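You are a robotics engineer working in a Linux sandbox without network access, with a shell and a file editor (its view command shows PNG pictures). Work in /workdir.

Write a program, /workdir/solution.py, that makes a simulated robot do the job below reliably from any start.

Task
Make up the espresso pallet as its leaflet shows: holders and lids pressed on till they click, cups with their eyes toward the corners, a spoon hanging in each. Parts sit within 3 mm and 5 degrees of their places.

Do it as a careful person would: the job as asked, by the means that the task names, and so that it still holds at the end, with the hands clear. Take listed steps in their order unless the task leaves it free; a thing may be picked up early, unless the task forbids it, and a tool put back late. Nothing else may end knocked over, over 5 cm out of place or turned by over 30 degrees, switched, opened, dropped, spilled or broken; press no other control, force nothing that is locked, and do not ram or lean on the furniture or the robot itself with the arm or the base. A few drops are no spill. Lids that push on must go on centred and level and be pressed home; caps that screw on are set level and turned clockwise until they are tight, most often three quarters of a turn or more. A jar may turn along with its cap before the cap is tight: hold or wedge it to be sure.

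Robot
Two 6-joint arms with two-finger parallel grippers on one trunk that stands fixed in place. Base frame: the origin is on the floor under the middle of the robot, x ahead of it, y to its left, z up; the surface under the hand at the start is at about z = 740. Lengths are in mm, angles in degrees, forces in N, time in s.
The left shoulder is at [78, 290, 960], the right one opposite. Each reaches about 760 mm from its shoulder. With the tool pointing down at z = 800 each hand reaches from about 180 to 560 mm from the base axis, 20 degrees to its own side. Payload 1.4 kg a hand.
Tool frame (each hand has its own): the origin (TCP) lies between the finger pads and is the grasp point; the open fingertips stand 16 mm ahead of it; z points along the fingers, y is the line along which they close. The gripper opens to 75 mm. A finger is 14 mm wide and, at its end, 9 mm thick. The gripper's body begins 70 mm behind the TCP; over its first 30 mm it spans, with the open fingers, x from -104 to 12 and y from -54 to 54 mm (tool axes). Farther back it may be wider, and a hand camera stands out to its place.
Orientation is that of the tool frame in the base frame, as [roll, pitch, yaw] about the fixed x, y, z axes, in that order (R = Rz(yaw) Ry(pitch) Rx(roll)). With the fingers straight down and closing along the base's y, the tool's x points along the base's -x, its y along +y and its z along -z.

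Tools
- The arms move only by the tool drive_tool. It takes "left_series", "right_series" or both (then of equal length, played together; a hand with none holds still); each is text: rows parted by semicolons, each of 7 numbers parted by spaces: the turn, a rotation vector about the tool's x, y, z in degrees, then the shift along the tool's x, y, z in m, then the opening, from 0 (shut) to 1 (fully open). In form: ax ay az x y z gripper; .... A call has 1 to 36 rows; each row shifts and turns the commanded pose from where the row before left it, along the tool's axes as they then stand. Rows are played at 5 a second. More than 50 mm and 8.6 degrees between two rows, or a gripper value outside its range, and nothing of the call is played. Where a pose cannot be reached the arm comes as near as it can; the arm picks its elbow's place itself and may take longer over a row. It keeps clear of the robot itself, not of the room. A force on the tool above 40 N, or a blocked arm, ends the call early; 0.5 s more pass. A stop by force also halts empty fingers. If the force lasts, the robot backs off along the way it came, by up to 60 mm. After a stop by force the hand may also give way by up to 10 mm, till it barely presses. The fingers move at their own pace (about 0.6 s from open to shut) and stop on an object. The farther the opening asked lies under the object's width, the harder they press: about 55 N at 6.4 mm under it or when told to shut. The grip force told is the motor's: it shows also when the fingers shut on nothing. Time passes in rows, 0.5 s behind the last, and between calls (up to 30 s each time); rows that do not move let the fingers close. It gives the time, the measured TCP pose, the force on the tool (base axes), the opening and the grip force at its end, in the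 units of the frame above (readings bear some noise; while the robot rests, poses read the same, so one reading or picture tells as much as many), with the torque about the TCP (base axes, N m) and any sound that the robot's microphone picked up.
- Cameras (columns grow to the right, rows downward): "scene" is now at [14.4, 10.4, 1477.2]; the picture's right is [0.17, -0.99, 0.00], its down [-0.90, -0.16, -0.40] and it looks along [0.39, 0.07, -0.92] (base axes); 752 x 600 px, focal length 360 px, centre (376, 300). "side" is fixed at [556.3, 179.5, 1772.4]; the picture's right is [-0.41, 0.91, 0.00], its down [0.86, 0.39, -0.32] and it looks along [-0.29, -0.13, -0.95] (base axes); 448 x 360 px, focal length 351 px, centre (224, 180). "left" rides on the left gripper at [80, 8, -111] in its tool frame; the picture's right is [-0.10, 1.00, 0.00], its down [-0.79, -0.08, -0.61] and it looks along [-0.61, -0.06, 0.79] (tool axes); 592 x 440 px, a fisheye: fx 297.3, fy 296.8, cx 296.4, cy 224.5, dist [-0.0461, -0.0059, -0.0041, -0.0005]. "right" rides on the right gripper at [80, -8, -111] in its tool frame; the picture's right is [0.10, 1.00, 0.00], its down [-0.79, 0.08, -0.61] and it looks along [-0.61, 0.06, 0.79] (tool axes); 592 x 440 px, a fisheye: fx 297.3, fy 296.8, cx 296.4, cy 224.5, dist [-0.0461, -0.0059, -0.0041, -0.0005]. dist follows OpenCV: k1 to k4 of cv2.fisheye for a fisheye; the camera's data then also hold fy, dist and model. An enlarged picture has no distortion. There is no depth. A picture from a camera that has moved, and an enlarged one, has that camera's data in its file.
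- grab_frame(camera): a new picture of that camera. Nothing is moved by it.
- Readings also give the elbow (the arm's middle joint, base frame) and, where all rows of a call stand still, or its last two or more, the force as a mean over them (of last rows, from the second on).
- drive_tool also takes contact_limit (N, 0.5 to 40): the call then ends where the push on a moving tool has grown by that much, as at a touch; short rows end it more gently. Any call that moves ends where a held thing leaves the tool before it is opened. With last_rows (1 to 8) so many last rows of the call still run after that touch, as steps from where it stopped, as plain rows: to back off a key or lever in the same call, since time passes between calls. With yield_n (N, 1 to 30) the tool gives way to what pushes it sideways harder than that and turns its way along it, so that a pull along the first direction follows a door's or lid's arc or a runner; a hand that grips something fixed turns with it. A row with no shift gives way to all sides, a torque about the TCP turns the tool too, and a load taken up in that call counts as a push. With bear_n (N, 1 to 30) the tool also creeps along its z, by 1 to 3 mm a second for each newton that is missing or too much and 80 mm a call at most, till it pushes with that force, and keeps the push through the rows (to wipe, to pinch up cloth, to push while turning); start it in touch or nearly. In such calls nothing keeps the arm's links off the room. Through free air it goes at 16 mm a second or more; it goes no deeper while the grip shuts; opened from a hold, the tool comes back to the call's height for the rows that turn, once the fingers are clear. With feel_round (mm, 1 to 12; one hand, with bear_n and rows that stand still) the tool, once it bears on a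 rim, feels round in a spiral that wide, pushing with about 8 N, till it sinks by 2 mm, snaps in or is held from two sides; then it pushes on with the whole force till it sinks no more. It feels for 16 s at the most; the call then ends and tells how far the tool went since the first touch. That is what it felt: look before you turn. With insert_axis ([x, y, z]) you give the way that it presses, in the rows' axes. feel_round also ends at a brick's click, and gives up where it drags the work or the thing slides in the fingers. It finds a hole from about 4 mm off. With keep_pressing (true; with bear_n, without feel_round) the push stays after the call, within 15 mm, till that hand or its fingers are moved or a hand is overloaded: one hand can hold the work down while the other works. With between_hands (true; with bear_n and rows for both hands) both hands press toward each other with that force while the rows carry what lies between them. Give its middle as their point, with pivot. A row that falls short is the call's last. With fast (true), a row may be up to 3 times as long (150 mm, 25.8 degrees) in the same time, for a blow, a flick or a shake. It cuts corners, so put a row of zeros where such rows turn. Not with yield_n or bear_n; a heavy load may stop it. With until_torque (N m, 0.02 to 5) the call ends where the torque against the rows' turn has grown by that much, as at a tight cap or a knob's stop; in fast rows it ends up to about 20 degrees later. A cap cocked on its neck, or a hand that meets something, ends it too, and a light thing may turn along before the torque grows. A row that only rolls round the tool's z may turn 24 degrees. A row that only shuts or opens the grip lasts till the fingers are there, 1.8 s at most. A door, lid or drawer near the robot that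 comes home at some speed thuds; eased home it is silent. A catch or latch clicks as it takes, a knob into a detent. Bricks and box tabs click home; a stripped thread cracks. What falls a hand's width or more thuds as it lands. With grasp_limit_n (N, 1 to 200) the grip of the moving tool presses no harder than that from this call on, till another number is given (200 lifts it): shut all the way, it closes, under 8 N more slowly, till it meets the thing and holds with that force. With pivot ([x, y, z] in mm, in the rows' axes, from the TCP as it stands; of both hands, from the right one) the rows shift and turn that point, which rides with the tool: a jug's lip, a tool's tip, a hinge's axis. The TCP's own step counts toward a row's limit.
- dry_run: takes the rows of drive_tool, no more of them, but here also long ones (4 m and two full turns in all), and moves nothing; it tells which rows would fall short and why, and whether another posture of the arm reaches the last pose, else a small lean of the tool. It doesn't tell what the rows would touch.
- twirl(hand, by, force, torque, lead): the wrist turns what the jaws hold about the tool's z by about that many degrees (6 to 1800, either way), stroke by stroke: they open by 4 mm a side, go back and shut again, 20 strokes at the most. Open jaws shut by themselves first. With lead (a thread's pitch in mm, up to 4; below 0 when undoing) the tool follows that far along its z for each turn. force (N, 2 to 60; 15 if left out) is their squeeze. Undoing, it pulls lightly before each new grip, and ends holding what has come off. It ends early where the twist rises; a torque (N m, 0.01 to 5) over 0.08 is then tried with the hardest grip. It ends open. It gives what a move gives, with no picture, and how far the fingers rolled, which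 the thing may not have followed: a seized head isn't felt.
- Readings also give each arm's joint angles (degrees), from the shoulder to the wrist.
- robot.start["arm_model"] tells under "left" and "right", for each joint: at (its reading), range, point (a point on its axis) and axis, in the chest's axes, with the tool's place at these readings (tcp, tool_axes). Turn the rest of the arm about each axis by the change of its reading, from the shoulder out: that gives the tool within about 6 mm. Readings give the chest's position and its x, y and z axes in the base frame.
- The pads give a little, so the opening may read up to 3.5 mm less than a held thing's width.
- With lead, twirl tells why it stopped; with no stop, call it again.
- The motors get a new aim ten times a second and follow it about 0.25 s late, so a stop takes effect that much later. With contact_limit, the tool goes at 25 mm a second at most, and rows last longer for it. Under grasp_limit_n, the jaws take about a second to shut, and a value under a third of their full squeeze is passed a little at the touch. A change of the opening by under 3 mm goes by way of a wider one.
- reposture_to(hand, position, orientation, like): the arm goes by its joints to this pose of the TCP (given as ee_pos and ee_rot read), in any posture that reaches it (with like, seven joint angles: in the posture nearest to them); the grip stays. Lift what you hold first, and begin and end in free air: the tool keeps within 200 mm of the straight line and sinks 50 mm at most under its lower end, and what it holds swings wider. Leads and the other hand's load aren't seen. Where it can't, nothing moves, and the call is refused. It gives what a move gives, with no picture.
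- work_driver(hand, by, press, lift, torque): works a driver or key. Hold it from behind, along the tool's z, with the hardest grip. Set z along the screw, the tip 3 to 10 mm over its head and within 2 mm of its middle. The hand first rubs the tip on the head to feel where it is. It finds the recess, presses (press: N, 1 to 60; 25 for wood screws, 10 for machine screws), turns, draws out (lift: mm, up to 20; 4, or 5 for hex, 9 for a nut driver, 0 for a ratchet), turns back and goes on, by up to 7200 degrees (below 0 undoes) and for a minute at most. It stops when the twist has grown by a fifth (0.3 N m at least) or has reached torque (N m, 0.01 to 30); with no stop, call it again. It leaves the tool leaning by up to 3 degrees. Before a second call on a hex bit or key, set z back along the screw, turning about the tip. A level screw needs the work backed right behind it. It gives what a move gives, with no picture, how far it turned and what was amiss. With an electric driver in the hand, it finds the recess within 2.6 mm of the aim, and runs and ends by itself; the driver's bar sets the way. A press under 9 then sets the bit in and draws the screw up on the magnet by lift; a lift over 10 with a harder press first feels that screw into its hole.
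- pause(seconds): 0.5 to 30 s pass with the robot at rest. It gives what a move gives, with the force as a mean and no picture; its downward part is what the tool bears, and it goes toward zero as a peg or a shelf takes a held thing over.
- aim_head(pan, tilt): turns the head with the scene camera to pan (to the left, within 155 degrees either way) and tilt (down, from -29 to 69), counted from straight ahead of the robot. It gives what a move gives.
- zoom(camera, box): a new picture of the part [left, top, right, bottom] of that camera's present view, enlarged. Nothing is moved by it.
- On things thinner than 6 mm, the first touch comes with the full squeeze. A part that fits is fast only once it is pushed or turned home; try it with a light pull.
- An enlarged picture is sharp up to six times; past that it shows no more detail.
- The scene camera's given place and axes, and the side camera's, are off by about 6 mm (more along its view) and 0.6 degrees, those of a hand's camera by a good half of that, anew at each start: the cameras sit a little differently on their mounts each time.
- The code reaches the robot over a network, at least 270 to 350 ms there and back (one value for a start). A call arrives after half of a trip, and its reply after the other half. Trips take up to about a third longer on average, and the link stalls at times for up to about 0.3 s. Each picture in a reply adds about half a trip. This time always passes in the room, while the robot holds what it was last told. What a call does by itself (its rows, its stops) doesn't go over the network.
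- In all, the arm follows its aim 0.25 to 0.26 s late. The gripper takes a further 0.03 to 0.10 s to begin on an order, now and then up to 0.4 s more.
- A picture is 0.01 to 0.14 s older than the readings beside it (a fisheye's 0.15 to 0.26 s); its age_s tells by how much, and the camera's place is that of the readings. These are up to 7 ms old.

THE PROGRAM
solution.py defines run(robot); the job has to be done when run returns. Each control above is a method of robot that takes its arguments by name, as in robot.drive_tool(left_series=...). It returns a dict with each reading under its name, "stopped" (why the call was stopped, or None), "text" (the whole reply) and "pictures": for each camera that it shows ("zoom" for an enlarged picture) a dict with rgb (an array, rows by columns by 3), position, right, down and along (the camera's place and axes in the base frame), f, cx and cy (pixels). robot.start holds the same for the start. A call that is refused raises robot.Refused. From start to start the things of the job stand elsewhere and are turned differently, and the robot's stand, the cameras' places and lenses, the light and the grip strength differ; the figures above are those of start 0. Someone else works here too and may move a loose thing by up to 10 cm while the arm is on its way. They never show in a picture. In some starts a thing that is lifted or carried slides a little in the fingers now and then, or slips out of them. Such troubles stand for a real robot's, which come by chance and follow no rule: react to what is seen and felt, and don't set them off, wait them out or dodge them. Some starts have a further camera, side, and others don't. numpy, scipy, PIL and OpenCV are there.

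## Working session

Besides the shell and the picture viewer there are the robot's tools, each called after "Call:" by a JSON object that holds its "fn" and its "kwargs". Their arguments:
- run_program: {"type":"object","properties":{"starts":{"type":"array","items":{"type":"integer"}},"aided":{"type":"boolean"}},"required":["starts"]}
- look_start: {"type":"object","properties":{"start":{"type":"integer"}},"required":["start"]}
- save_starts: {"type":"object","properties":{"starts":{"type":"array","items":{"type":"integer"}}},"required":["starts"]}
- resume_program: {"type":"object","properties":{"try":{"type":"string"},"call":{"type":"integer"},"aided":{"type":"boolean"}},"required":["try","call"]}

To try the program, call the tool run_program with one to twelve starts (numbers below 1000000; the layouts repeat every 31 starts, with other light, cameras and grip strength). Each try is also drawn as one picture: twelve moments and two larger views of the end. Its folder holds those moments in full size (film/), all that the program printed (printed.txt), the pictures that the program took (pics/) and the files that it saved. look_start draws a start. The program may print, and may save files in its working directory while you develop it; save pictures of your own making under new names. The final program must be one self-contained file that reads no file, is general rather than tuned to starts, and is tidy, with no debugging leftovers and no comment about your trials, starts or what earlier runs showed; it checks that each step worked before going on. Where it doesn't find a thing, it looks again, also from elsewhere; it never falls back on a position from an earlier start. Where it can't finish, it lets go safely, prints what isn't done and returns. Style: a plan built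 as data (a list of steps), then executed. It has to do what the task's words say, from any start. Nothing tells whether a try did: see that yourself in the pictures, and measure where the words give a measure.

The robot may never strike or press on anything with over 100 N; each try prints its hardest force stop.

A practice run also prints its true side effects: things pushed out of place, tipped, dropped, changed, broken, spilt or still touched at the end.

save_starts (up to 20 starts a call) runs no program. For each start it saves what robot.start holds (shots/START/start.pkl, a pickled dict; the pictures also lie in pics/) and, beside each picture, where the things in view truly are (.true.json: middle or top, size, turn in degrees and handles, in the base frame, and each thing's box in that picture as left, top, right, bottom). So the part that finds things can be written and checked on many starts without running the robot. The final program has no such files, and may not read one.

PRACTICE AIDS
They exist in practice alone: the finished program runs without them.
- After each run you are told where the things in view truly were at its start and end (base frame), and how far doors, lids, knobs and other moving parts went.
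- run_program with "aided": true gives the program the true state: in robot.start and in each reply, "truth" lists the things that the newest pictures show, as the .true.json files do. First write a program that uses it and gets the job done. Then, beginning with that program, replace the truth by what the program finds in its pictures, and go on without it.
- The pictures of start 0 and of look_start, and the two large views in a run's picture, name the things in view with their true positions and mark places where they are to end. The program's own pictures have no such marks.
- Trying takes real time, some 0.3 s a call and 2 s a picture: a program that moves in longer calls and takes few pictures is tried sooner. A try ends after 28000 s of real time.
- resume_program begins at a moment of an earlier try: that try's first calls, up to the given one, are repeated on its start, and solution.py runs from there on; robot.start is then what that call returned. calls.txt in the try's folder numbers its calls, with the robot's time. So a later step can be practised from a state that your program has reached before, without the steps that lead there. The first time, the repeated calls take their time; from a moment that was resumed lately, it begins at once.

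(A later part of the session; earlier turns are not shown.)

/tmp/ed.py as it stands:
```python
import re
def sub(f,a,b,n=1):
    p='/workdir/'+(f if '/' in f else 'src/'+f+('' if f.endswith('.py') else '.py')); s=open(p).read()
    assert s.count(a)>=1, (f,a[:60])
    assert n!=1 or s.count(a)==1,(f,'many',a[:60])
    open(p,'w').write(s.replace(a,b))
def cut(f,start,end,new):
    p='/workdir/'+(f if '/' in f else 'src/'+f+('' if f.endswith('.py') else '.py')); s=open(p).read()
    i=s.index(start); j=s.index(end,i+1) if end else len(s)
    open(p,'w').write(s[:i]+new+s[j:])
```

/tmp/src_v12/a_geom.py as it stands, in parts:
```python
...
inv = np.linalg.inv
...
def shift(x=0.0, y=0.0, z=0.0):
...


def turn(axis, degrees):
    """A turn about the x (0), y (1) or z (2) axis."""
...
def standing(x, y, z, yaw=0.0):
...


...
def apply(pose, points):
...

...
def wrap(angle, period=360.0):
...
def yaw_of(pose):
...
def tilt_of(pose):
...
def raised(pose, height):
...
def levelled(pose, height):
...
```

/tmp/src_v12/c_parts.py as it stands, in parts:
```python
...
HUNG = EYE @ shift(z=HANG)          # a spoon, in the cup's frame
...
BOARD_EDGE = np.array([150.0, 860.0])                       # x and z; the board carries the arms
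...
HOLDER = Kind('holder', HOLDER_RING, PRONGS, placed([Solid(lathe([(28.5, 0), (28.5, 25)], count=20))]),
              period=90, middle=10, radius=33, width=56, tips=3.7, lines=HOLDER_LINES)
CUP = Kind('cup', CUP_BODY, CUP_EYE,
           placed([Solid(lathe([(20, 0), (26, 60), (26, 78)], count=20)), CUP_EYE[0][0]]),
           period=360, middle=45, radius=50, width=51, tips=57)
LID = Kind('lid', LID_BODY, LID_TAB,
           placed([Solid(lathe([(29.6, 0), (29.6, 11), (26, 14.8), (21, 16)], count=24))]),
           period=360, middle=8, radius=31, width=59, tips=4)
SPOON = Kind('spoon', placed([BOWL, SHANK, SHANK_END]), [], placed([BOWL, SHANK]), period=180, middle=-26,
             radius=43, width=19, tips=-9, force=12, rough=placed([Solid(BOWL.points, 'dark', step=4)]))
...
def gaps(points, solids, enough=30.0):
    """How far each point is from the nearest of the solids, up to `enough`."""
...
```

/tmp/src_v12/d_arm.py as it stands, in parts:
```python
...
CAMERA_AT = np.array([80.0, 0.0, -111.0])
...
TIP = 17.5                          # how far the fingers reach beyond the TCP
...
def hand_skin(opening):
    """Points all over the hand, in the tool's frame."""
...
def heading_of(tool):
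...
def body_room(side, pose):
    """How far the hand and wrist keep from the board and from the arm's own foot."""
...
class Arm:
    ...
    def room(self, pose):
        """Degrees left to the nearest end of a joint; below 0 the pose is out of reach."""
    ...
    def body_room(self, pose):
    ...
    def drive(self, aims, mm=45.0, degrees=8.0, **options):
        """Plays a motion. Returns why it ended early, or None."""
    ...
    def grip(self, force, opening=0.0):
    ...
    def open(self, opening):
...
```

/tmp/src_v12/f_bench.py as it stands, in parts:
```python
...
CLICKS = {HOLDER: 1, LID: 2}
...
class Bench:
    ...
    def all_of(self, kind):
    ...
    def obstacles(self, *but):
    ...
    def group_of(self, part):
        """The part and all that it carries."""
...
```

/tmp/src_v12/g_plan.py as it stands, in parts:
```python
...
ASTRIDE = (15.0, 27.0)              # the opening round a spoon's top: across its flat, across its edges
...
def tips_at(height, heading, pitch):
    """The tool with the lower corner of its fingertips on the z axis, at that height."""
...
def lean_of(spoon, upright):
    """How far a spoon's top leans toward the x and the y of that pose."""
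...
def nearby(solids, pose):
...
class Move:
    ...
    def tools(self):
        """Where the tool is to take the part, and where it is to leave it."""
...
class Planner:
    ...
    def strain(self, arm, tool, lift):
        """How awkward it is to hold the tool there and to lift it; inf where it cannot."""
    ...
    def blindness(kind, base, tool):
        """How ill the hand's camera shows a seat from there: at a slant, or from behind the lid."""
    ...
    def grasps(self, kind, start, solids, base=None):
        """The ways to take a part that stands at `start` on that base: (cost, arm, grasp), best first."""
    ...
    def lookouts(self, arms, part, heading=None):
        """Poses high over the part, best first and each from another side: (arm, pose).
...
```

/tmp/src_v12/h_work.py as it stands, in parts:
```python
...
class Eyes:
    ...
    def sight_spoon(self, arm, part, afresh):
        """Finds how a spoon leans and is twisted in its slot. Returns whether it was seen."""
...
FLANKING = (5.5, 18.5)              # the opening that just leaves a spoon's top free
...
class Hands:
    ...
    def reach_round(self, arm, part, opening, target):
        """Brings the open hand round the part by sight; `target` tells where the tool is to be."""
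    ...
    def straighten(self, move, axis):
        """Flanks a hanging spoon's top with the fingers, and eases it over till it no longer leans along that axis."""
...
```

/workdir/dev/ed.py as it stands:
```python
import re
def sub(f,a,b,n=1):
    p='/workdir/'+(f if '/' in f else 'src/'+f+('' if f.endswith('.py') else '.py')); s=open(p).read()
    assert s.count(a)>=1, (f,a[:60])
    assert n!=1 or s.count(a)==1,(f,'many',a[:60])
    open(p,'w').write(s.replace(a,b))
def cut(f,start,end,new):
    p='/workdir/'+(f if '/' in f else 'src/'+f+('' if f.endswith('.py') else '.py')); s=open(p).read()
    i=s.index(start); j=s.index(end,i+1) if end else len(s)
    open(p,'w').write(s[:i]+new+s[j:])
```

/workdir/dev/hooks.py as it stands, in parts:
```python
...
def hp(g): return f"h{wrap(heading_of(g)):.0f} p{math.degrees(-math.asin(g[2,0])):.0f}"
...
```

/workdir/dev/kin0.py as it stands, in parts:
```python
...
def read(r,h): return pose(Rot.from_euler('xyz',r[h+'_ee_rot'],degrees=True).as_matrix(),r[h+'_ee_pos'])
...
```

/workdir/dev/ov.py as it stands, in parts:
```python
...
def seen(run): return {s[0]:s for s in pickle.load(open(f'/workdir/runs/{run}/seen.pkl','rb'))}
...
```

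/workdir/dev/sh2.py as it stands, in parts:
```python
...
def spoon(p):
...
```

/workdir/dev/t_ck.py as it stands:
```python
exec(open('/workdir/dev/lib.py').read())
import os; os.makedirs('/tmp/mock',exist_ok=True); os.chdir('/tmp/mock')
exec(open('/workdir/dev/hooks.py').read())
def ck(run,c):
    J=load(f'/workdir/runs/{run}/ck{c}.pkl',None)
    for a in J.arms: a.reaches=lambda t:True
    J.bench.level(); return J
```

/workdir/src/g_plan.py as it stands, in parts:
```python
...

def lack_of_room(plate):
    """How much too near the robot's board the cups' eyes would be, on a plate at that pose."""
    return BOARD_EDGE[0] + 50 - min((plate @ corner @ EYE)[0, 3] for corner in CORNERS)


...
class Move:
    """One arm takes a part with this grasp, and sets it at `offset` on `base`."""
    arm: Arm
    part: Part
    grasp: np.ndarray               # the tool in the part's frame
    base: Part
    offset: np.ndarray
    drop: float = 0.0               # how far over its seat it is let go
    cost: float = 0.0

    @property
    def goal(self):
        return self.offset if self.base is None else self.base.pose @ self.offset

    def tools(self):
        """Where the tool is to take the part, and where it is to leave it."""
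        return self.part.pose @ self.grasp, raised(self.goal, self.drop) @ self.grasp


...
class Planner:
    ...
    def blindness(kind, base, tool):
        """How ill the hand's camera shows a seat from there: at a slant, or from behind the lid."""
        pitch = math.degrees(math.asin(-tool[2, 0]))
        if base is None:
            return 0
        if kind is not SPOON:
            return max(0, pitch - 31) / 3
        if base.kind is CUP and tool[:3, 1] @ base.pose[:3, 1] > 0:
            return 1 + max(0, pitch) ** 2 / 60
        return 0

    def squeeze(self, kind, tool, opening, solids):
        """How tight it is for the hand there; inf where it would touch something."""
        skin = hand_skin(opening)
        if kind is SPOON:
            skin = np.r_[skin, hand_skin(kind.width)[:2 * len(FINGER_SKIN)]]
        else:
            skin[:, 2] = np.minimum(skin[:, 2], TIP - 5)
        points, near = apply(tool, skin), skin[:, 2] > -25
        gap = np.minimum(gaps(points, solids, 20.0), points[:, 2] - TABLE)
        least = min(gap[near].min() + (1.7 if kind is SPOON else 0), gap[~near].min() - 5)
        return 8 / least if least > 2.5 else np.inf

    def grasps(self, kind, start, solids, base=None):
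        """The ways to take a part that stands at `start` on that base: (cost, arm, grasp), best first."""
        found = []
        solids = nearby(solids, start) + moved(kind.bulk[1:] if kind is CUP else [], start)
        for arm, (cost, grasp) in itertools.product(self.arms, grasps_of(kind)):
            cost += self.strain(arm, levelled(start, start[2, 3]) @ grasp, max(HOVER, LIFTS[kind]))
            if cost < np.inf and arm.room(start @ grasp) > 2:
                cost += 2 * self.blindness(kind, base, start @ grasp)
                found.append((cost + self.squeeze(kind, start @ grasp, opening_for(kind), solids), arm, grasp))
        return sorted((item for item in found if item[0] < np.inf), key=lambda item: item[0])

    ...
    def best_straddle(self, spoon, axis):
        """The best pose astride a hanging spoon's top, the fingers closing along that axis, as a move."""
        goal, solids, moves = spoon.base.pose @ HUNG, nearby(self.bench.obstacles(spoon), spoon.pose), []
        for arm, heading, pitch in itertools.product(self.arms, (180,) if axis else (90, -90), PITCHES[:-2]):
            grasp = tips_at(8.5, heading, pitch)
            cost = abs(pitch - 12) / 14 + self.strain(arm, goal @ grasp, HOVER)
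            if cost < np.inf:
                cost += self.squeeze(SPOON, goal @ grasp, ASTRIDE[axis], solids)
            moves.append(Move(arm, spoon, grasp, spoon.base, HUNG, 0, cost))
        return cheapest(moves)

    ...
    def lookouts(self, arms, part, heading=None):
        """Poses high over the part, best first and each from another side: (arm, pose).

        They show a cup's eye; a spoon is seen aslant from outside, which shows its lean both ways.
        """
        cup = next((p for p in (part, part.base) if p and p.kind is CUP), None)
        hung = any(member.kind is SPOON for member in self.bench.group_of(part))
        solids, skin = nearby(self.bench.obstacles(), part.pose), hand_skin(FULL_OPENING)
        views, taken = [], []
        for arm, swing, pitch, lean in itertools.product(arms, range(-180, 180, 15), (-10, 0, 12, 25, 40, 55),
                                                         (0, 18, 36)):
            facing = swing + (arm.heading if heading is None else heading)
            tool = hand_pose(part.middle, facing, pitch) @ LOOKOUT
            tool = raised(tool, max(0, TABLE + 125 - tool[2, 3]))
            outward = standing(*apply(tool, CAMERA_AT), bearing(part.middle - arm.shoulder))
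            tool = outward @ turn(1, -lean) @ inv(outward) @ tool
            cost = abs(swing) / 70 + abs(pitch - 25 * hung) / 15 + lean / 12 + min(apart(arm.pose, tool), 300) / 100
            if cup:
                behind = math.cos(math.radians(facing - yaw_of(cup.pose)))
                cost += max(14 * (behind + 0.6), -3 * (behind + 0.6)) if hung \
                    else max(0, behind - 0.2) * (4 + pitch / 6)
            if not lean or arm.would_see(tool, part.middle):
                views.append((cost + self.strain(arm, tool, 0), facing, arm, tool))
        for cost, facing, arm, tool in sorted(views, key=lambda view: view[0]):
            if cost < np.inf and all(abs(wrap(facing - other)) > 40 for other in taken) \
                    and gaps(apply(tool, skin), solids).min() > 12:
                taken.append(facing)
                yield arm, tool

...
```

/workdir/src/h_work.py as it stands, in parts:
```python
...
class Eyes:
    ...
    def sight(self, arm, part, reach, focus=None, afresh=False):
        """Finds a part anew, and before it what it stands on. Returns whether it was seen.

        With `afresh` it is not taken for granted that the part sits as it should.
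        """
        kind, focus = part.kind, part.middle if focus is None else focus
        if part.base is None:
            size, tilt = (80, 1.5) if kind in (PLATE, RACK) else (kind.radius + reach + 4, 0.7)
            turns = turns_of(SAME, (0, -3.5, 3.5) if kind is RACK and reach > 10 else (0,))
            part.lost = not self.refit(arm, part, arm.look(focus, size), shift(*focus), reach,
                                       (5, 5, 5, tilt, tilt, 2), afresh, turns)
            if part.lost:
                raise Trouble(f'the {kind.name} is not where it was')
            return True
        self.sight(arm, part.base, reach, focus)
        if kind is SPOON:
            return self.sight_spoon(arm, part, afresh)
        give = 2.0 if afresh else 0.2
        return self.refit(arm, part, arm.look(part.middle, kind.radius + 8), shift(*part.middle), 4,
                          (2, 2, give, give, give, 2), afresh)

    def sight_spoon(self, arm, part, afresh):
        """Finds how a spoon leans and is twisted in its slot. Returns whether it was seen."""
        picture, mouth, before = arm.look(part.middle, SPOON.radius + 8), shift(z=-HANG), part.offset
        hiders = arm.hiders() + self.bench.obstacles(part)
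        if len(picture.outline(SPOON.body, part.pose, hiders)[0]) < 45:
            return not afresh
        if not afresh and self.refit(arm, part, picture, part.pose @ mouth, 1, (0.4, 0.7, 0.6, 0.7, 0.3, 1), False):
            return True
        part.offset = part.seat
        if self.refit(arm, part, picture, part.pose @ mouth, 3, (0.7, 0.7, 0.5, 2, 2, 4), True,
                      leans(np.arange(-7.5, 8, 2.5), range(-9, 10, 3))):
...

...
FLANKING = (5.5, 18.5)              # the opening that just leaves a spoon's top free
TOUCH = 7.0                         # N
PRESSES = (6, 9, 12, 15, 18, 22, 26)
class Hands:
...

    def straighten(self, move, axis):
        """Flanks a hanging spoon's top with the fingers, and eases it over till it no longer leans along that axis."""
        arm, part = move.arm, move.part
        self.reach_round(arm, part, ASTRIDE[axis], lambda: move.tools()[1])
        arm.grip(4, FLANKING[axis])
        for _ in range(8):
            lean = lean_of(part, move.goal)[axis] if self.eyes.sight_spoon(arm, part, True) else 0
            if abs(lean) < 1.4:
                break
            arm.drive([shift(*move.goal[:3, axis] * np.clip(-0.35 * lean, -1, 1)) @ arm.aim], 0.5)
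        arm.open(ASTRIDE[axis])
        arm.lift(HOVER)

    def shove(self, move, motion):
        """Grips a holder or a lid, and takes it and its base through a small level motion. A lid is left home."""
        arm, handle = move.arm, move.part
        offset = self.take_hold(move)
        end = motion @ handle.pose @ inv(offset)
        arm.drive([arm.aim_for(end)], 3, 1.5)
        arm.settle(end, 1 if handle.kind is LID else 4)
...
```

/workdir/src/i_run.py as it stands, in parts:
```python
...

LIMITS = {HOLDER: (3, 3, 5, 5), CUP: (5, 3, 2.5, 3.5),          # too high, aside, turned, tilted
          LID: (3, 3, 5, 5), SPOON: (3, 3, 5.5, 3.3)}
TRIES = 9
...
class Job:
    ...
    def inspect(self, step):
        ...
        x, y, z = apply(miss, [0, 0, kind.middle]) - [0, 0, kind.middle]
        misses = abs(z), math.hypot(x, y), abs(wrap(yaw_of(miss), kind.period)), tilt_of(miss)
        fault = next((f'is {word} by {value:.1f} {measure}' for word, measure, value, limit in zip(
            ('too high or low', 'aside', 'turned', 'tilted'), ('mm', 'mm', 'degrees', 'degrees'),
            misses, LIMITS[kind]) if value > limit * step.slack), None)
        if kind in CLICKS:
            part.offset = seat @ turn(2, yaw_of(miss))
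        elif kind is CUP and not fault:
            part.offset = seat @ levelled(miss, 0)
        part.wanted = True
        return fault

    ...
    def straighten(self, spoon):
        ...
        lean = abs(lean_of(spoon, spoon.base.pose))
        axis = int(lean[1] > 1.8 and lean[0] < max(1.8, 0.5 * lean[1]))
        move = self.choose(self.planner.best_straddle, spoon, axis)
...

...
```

```bash
cd /workdir; cat > /tmp/e5.py <<'EOF'
exec(open('/workdir/dev/ed.py').read())
# rigid model
sub('c_parts',"""    @property
    def pose(self):
        return self.offset if""","""    def reseat(self):
        \"\"\"Takes it for granted that the part sits as it was meant to, though turned as last seen.\"\"\"
        self.offset = self.seat @ turn(2, yaw_of(inv(self.seat) @ self.offset))

    @property
    def pose(self):
        return self.offset if""")
sub('h_work',"""        if part.base is None:
            size, tilt =""","""        if part.base is None:
            for member in self.bench.group_of(part)[1:]:
                if member.kind is not SPOON:
                    member.reseat()
            size, tilt =""")
sub('i_run',"""        if kind in CLICKS:
            part.offset = seat @ turn(2, yaw_of(miss))
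        elif kind is CUP and not fault:
            part.offset = seat @ levelled(miss, 0)
        part.wanted = True
""","""        if kind is not SPOON:
            part.reseat()
        if fault:
            self.hands.surveyed.discard(part)
        part.wanted = True
""")
sub('i_run',"""        misses = abs(z), math.hypot(x, y), abs(wrap(yaw_of(miss), kind.period)), tilt_of(miss)
""","""        turned = twist_of(part) if kind is SPOON else wrap(yaw_of(miss), kind.period)
        misses = abs(z), math.hypot(x, y), abs(turned), tilt_of(miss)
""")
sub('i_run',"CUP: (5, 3, 2.5, 3.5), ","CUP: (5, 4, 2.5, 3.5), ")
sub('i_run',"SPOON: (3, 3, 5.5, 3.3)","SPOON: (3, 3, 4, 3.3)")
sub('i_run',"axis = int(lean[1] > 1.8 and lean[0] < max(1.8, 0.5 * lean[1]))","axis = int(lean[1] > 2.4 and lean[0] < max(2, 0.6 * lean[1]))")
sub('g_plan',"""def lack_of_room(""","""def twist_of(spoon):
    \"\"\"How far a hanging spoon is turned from the way that its cup was meant to face.\"\"\"
    return wrap(yaw_of(inv(spoon.base.seat) @ spoon.base.offset @ spoon.offset), SPOON.period)


def lack_of_room(""")
sub('g_plan',"""as a move.\"\"\"
        goal, solids, moves = spoon.base.pose @ HUNG, nearby(self.bench.obstacles(spoon), spoon.pose), []
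""","""as a move.

        Across the flat, the hand is turned against the spoon's twist, which has play between the fingers.
        \"\"\"
        goal, solids, moves = spoon.base.pose @ HUNG, nearby(self.bench.obstacles(spoon), spoon.pose), []
        untwist = 0 if axis or abs(twist_of(spoon)) < 2.5 else -np.clip(twist_of(spoon), -5, 5)
""")
sub('g_plan',"grasp = tips_at(8.5, heading, pitch)\n","grasp = tips_at(8.5, heading + untwist, pitch)\n")
sub('h_work',"hiders)[0]) < 45:","hiders)[0]) < 35:")
cut('h_work','    def straighten(self, move, axis):','        arm.open(ASTRIDE[axis])','''    def straighten(self, move, axis):
        """Flanks a hanging spoon's top with the fingers, and eases it over till it no longer leans along that axis.

        Where the camera looks right along the spoon, the fingers' place tells how far it can still lean sideways.
        """
        arm, part = move.arm, move.part
        lean = lean_of(part, move.goal)[axis]
        self.reach_round(arm, part, ASTRIDE[axis], lambda: move.tools()[1])
        arm.grip(4, FLANKING[axis])
        for _ in range(8):
            if self.eyes.sight_spoon(arm, part, True):
                lean = lean_of(part, move.goal)[axis]
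            else:
                aside = apply(inv(move.goal) @ arm.pose, [0, 0, TIP])[1]
                lean = axis * np.clip(lean, (aside - PLAY) / SWAY, (aside + PLAY) / SWAY)
            if abs(lean) < 1.4:
                break
            arm.drive([shift(*move.goal[:3, axis] * np.clip(-SWAY * lean, -1, 1)) @ arm.aim], 0.5)
''')
sub('h_work',"TOUCH = 7.0 ","""PLAY = 2.0                          # how far the fingers then go before it follows
SWAY = 0.36                         # how far its top moves for a degree of lean
TOUCH = 7.0 """)
# the board hides things
sub('g_plan',"""    def squeeze(self, kind""","""    def screening(self, tool, point):
        \"\"\"The cost of the robot's board standing between the hand's camera and the point.\"\"\"
        camera = apply(tool, CAMERA_AT)
        if min(camera[0], point[0]) > BOARD_EDGE[0] + 30:
            return 0
        return max(0, 9 - gaps(np.linspace(camera, point, 30), self.bench.board).min())

    def squeeze(self, kind""")
sub('g_plan',"""                cost += 2 * self.blindness(kind, base, start @ grasp)
""","""                cost += 2 * self.blindness(kind, base, start @ grasp) + self.screening(start @ grasp, start[:3, 3])
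""")
sub('g_plan',"""                views.append((cost + self.strain(arm, tool, 0), facing, arm, tool))""",
"""                cost += self.strain(arm, tool, 0) + self.screening(tool, part.middle)
                views.append((cost, facing, arm, tool))""")
EOF
python3 /tmp/e5.py; export OMP_NUM_THREADS=1; cat > dev/t_19.py <<'EOF'
exec(open('/workdir/dev/t_ck.py').read())
import builtins; P=builtins.print
J=ck('026_start19',282); B=J.bench; Pn=J.planner
h=[p for p in B.all_of(HOLDER) if p.base is None][0]
for c,a,g in Pn.grasps(HOLDER,h.pose,B.obstacles(h))[:6]:
    t=h.pose@g; P(round(c,1),a.name,hp(t),apply(t,CAMERA_AT).round(),[(hp(v),apply(v,CAMERA_AT).round(),round(Pn.screening(v,h.middle)),round(a.body_room(v))) for _,v in itertools.islice(Pn.lookouts([a],h,heading_of(t)),2)])
for a in J.arms:
  P(a.name,a.errors.round(1))
  for z,lift in ((744,36),(744,20),(755,20)):
    r=[]
    for pi in (38,42,45,47,49,51,53):
        ok=[d for d in range(640,760,2) if min(a.room(T:=standing(*(a.shoulder[:2]+d*np.array([.94,-.34*a.side])),0,-20*a.side)@tips_at(z,0,pi)),a.room(raised(T,lift))+2)>4]
        T=tips_at(z,0,pi); sk=hand_skin(70); r.append((pi,max(ok,default=0),round(apply(T,sk[sk[:,2]<-25])[:,2].min()-740)))
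    P('  ',z,lift,r)
for p in B.all_of(LID): P(p.pose[:2,3])
EOF
python3 dev/t_19.py; grep "refit\|calibrate" runs/026_start19/log.txt | head -8 | cut -c1-150
```

```text
3.8 right h-3 p-24 [ 164. -193.  895.] [('h-3 p-10', array([ 162., -193.,  988.]), 0, 49), ('h42 p-10', array([ 169., -211.,  988.]), 0, 39)]
3.9 right h12 p-24 [ 165. -199.  895.] [('h12 p-10', array([ 163., -200.,  988.]), 0, 47), ('h-33 p-10', array([ 166., -181.,  988.]), 0, 44)]
4.2 right h27 p-24 [ 167. -205.  895.] [('h27 p-10', array([ 165., -206.,  988.]), 0, 44), ('h-18 p-10', array([ 163., -187.,  988.]), 0, 48)]
4.6 left h27 p-24 [ 167. -205.  895.] [('h27 p-10', array([ 165., -206.,  988.]), 0, 43), ('h-123 p40', array([292., -30., 899.]), 0, 36)]
5.2 right h-33 p-24 [ 168. -182.  895.] [('h-33 p-10', array([ 166., -181.,  988.]), 0, 44), ('h12 p-10', array([ 163., -200.,  988.]), 0, 47)]
16.4 right h27 p-16 [ 149. -214.  890.] [('h27 p-10', array([ 165., -206.,  988.]), 0, 44), ('h-18 p-10', array([ 163., -187.,  988.]), 0, 48)]
left [ 0.6 -0.3  0.1  0.3  0.9  3.6  6.7  1.   0.   0.4  0.  -0.2]
   744 36 [(38, 656, 36), (42, 672, 26), (45, 684, 18), (47, 692, 13), (49, 698, 8), (51, 706, 3), (53, 712, -2)]
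   744 20 [(38, 656, 36), (42, 672, 26), (45, 684, 18), (47, 692, 13), (49, 698, 8), (51, 706, 3), (53, 712, -2)]
   755 20 [(38, 656, 47), (42, 672, 37), (45, 684, 29), (47, 692, 24), (49, 700, 19), (51, 706, 14), (53, 712, 9)]
right [-0.1 -0.6  0.6 -1.8  0.7 -2.1 -1.7 -0.   1.3  0.1 -0.1 -0.2]
   744 36 [(38, 648, 36), (42, 664, 26), (45, 676, 18), (47, 684, 13), (49, 692, 8), (51, 698, 3), (53, 704, -2)]
   744 20 [(38, 650, 36), (42, 666, 26), (45, 676, 18), (47, 684, 13), (49, 692, 8), (51, 698, 3), (53, 704, -2)]
   755 20 [(38, 648, 47), (42, 664, 37), (45, 676, 29), (47, 684, 24), (49, 692, 19), (51, 698, 14), (53, 706, 9)]
[ 535.4 -158.7]
[ 639.2 -106.8]
[716.7 -51.3]
[744.8  69.2]
[60] calibrate 6 e [0.6 -0.3 0.1 0.3 0.9 3.6 6.7 1. 0. 0.4 0. -0.2] m [-1.1 0. -2.8] 
[73] calibrate 6 e [-0.1 -0.6 0.6 -1.8 0.7 -2.1 -1.7 -0. 1.3 0.1 -0.1 -0.2] m [1.6 1.6 3.6] 
[179] refit holder True [266. -253.3 738.1] y-35.3 t0.6 d[-2.4 -1.4 -1.9 0.4] 0.92/82 0.72/52 0.97/199
[181] refit holder True [265.6 -252.1 738.4] y-35.5 t0.9 d[-0.4 1.2 0.3 -0.1] 0.91/80 0.69/56 0.97/199
[183] refit holder True [265.5 -251.6 738.3] y-35.5 t1.0 d[-0.1 0.5 -0.1 0. ] 0.86/76 0.67/57 0.94/195
[189] refit plate True [418.5 -17.8 770. ] y-21.6 t0.5 d[-2.7 3.4 3. 0.2] 0.89/144 0.88/143 0.88/143
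[192] refit plate True [418.9 -17.9 770.2] y-21.7 t0.5 d[0.4 -0.1 0.2 -0.1] 0.90/160 0.89/159
[195] refit plate True [418.8 -17.9 770.3] y-21.7 t0.5 d[-0.1 -0.1 0.2 -0. ] 0.89/159 0.90/160
```

```bash
cd /workdir; wc -l src/*; cat src/i_run.py
```

```text
   118 src/a_geom.py
   306 src/b_vision.py
   171 src/c_parts.py
   335 src/d_arm.py
   109 src/e_find.py
   149 src/f_bench.py
   342 src/g_plan.py
   461 src/h_work.py
   281 src/i_run.py
  2272 total


# ---------------------------------------------------------------- the job

LIMITS = {HOLDER: (3, 3, 5, 5), CUP: (5, 4, 2.5, 3.5),          # too high, aside, turned, tilted
          LID: (3, 3, 5, 5), SPOON: (3, 3, 4, 3.3)}
TRIES = 9


@dataclass
class Step:
    """See to it that this corner of the plate has its part of this kind, sitting as it should."""
    kind: Kind
    corner: int = 0
    slack: float = 1.0              # the limits are taken so many times
    mends: int = 3                  # how often a part that is there may be set right; with 0 it is only checked

    def __str__(self):
        return 'the plate' if self.kind is PLATE else f'the {self.kind.name} at corner {self.corner + 1}'


def make_plan(bench, planner):
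    """The leaflet's steps, corner by corner, and then rounds that set the cups and spoons straight.

    The eye that is easiest to reach gets its spoon last, so that the others may pass through it.
    """
    places = [bench.plate.pose @ corner @ SEATS[CUP] for corner in CORNERS]
    near_first = sorted(range(4), key=lambda corner: places[corner][0, 3])
    built = bench.once_built(bench.plate.pose, LID)
    hardships = [planner.hardship(bench.all_of(SPOON), Part(CUP, place), built) for place in places]
    hard_first = sorted(range(4), key=lambda corner: -hardships[corner])
    return [*[Step(HOLDER, near_first[-1]), Step(PLATE)] * 2,
            *(Step(HOLDER, corner) for corner in near_first[::-1]),
            *(Step(CUP, corner) for corner in near_first),
            *(Step(LID, corner) for corner in near_first),
            *(Step(SPOON, corner, slack=4) for corner in hard_first),
            *(Step(kind, corner, slack, mends) for slack, mends in ((1, 3), (1.2, 3), (1.4, 2), (1.5, 0))
              for corner in hard_first for kind in (LID, CUP, SPOON))]


class Job:
    """Carries out the steps, and copes with what goes wrong in them."""

    def __init__(self, robot):
        self.bench = Bench(robot)
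        self.hands = Hands(robot, self.bench)
        self.arms, self.eyes, self.planner = self.hands.arms, self.hands.eyes, self.hands.planner
        self.faults = {}            # what was last found wrong with each part of the pallet

    def prepare(self):
        """Finds the things, and learns how far the arms' readings are off."""
        bench = self.bench
        for arm in self.arms:
            self.hands.park(arm)
        bench.search(bench.head)
        if bench.plate.lost:
            self.find_lost()
        for arm in self.arms:
            self.hands.calibrate(arm)
        bench.board = moved(BOARD, shift(*np.mean([arm.errors[6:9] for arm in self.arms], 0)))
        bench.plate.seat = bench.plate.pose
        bench.learn_table()
        self.find_lost()

    def find_lost(self):
        """Looks for what is lost: with the head, and then with each hand from several places."""
        bench = self.bench
        for (x, y), arm in itertools.product(((0, 0), (330, 40), (330, 260), (470, 40), (450, 300), (260, 170)),
                                             self.arms):
            if any(part.lost for part in bench.things if part.kind not in (LEAFLET, SPOON)):
                view = self.planner.overlook(arm, (x, y * arm.side, 960), 0) if x else None
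                if view is not None:
                    self.hands.travel(arm, view)
                    bench.search(arm, arm.hiders(), 0.55)
                bench.search(bench.head, self.hands.limbs(), 0.5 if x > 400 else 0.62)
        if bench.plate.lost:
            raise Trouble('the plate is not to be seen')

    def recover(self):
        """Frees the hands, and finds what has fallen or been moved."""
        spoons = [arm.load for arm in self.arms if arm.load and arm.load.kind is SPOON]
        for arm in sorted(self.arms, key=lambda a: a.load is None):
            self.hands.empty(arm)
        self.bench.level()
        self.bench.call_roll(self.bench.head, self.hands.limbs())
        self.find_lost()
        for spoon in spoons:
            self.find_hanging(spoon)

    def find_hanging(self, spoon):
        """Looks whether a spoon that has left the fingers has slid into a slot at either end of its way."""
        for base, seat in self.hands.ends:
            if spoon.lost and not base.root.lost:
                spoon.seat = seat
                spoon.rest(base.pose @ seat, base)
                with contextlib.suppress(Trouble):
                    self.survey(spoon)

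    def part_at(self, kind, corner):
        plate = self.bench.plate
        return next((part for part in self.bench.all_of(kind)
                     if part.root is plate and apart(part.pose, plate.pose @ CORNERS[corner]) < 50), None)

    def place_for(self, step):
        """What the step's part is to sit on, and where on that."""
        if step.kind in (HOLDER, CUP):
            return self.bench.plate, CORNERS[step.corner] @ SEATS[step.kind]
        cup = self.part_at(CUP, step.corner)
        if cup is None:
            raise Trouble('its cup is not in place')
        return cup, SEATS[step.kind]

    def survey(self, part):
        """Looks how a part sits on its base, from other sides if need be."""
        seen = False
        for arm, view in itertools.islice(self.planner.lookouts(self.arms, part), 3):
            self.hands.travel(arm, view)
            seen |= self.eyes.sight(arm, part, 14, afresh=True)
            if seen and (part.marks_seen or part.kind is not CUP):
                break
        if not seen and not self.bench.is_fast(part):
            part.rest(levelled(part.pose, TABLE), None)
            part.lost = True
            raise Trouble(f'the {part.kind.name} is not in its place')
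        self.hands.surveyed.add(part)

    def inspect(self, step):
        """What is wrong with the step's part, or None."""
        bench, kind = self.bench, step.kind
        if kind is PLATE:
            return 'is in the way' if any(bench.clicks) and self.planner.plate_shift() is not None else None
        part, seat = self.part_at(kind, step.corner), self.place_for(step)[1]
        if part is None:
            return 'is not in place'
        if part not in self.hands.surveyed and not (kind is LID and part.wanted and bench.is_fast(part)):
            self.survey(part)
        if kind in CLICKS and not bench.is_fast(part):
            return 'has not clicked'
        miss = inv(seat) @ part.offset
        x, y, z = apply(miss, [0, 0, kind.middle]) - [0, 0, kind.middle]
        turned = twist_of(part) if kind is SPOON else wrap(yaw_of(miss), kind.period)
        misses = abs(z), math.hypot(x, y), abs(turned), tilt_of(miss)
        fault = next((f'is {word} by {value:.1f} {measure}' for word, measure, value, limit in zip(
            ('too high or low', 'aside', 'turned', 'tilted'), ('mm', 'mm', 'degrees', 'degrees'),
            misses, LIMITS[kind]) if value > limit * step.slack), None)
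        if kind is not SPOON:
            part.reseat()
        if fault:
            self.hands.surveyed.discard(part)
        part.wanted = True
        return fault

    def choose(self, find, *args):
        """The best move that `find` gives and the robot's own body is not in the way of, or None."""
        for _ in range(12):
            move = find(*args)
            blocked = [(move.arm, tool, np.inf) for tool in (move.tools() if move else ())
                       if move.arm.body_room(tool) < 25 and not move.arm.reaches(tool)]
            if not blocked:
                return move
            self.planner.shunned += blocked
        return None

    def shove(self, part, motion):
        """Shifts or turns the plate by a holder, or a cup by its lid, which is pressed home too."""
        handles = [other for other in self.bench.parts
                   if other.base is part and (other.kind is LID or self.bench.is_fast(other))]
        move = self.choose(self.planner.best_shove, handles, motion)
        if move is None:
            raise Trouble(f'no hand can shift the {part.kind.name}')
        self.planner.shunned.append((move.arm, move.tools()[0], 1))
        self.hands.shove(move, motion)

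    def straighten(self, spoon):
        """Sets a hanging spoon upright, if a hand can get there. Flanking its flat also untwists it."""
        lean = abs(lean_of(spoon, spoon.base.pose))
        axis = int(lean[1] > 2.4 and lean[0] < max(2, 0.6 * lean[1]))
        move = self.choose(self.planner.best_straddle, spoon, axis)
        if move is None and lean[1 - axis] > 1.8:
            axis = 1 - axis
            move = self.choose(self.planner.best_straddle, spoon, axis)
        if move:
            self.planner.shunned.append((move.arm, move.tools()[1], 0.3))
            self.hands.straighten(move, axis)

    def bring(self, parts, base, seat, wary):
        """Makes the next move that brings one of the parts to its seat. If `wary`, first calls the roll."""
        bench, move = self.bench, parts and self.choose(self.planner.next_move, parts, base, seat)
        if not move:
            return False
        arm, part, kind, tools = move.arm, move.part, move.part.kind, move.tools()
        try:
            if part not in self.hands.surveyed:
                for _, view in itertools.islice(self.planner.lookouts([arm], part, heading_of(tools[0])), 1):
                    arm.opening = opening_for(kind)
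                    self.hands.travel(arm, view)
                    if wary and not (bench.call_roll(arm, arm.hiders())
                                     and bench.call_roll(bench.head, self.hands.limbs())):
                        raise Trouble('something has been moved')
                    before = part.pose
                    self.eyes.sight(arm, part, 14, afresh=part.base is None)
                    if abs(yaw_of(inv(before) @ part.pose)) > 8:
                        return True
            part.wanted = False
            self.hands.pick(move)
            self.hands.set_down(move)
        except Trouble:
            self.planner.shunned.append((arm, tools[arm.load is not None], 2.5))
            raise
        if move.base not in (None, base):
            self.survey(part)
        return True

    def mend(self, step, fault, wary):
        """Makes the next move toward the step's end."""
        bench, kind = self.bench, step.kind
        if kind is PLATE:
            return self.shove(bench.plate, self.planner.plate_shift())
        there, (base, seat) = self.part_at(kind, step.corner), self.place_for(step)
        if there and kind is CUP and self.part_at(LID, step.corner):
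            return self.shove(there, levelled(base.pose @ seat, 0) @ inv(levelled(there.pose, 0)))
        if there and kind is LID:
            return self.shove(base, SAME)
        if there and kind is SPOON and 'high' not in fault:
            return self.straighten(there)
        free = [there] if there else [part for part in bench.all_of(kind) if not part.wanted]
        if not (self.bring(free, base, seat, wary)
                or (kind is SPOON and not there and self.bring(self.planner.replaceable(free), base, seat, wary))):
            raise Trouble(f'no {kind.name} can be brought there')
        return None

    def carry_out(self, step):
        """Checks and mends till the step is done. Returns whether the next steps can follow."""
        troubles, troubled, mends = [], False, 0
        for attempt in range(TRIES):
            try:
                if troubled:
                    self.recover()
                troubled = False
                self.bench.level()
                self.faults[str(step)] = 'could not be checked'
                fault = self.faults[str(step)] = self.inspect(step)
                there = self.part_at(step.kind, step.corner)
                if not fault or mends == step.mends or (there and self.bench.is_fast(there)) or attempt == TRIES - 1:
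                    break
                mends += there is not None
                self.bench.level()
                self.mend(step, fault, wary=attempt < 3)
            except Trouble as trouble:
                print(f'Trouble with {step}: {trouble}.')
                troubles.append(str(trouble))
                troubled = True
                if troubles[-3:] == troubles[-1:] * 3:
                    break
        if troubled:
            self.recover()
        return step.kind in (PLATE, SPOON) or self.part_at(step.kind, step.corner) is not None

    def finish(self):
        """Lets go of whatever is held, takes the hands away, and tells how things stand."""
        for arm in sorted(self.arms, key=lambda a: a.load is None):
            try:
                self.hands.empty(arm)
            except Trouble as trouble:
                print(f'The {arm.name} arm could not be taken away: {trouble}.')
        self.faults.update({str(Step(kind, corner)): 'is not in place' for kind in SEATS for corner in range(4)
                            if self.part_at(kind, corner) is None})
        faults = [f'{what} {fault}' for what, fault in self.faults.items() if fault and what != str(Step(PLATE))]
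        print('Not done: ' + '; '.join(faults) + '.' if faults else 'The pallet is made up.')


def run(robot):
    job = Job(robot)
    try:
        job.prepare()
        for step in make_plan(job.bench, job.planner):
            if not job.carry_out(step):
                raise Trouble(f'{step} could not be placed')
    except Trouble as trouble:
        print(f'Stopped: {trouble}.')
    job.finish()
```

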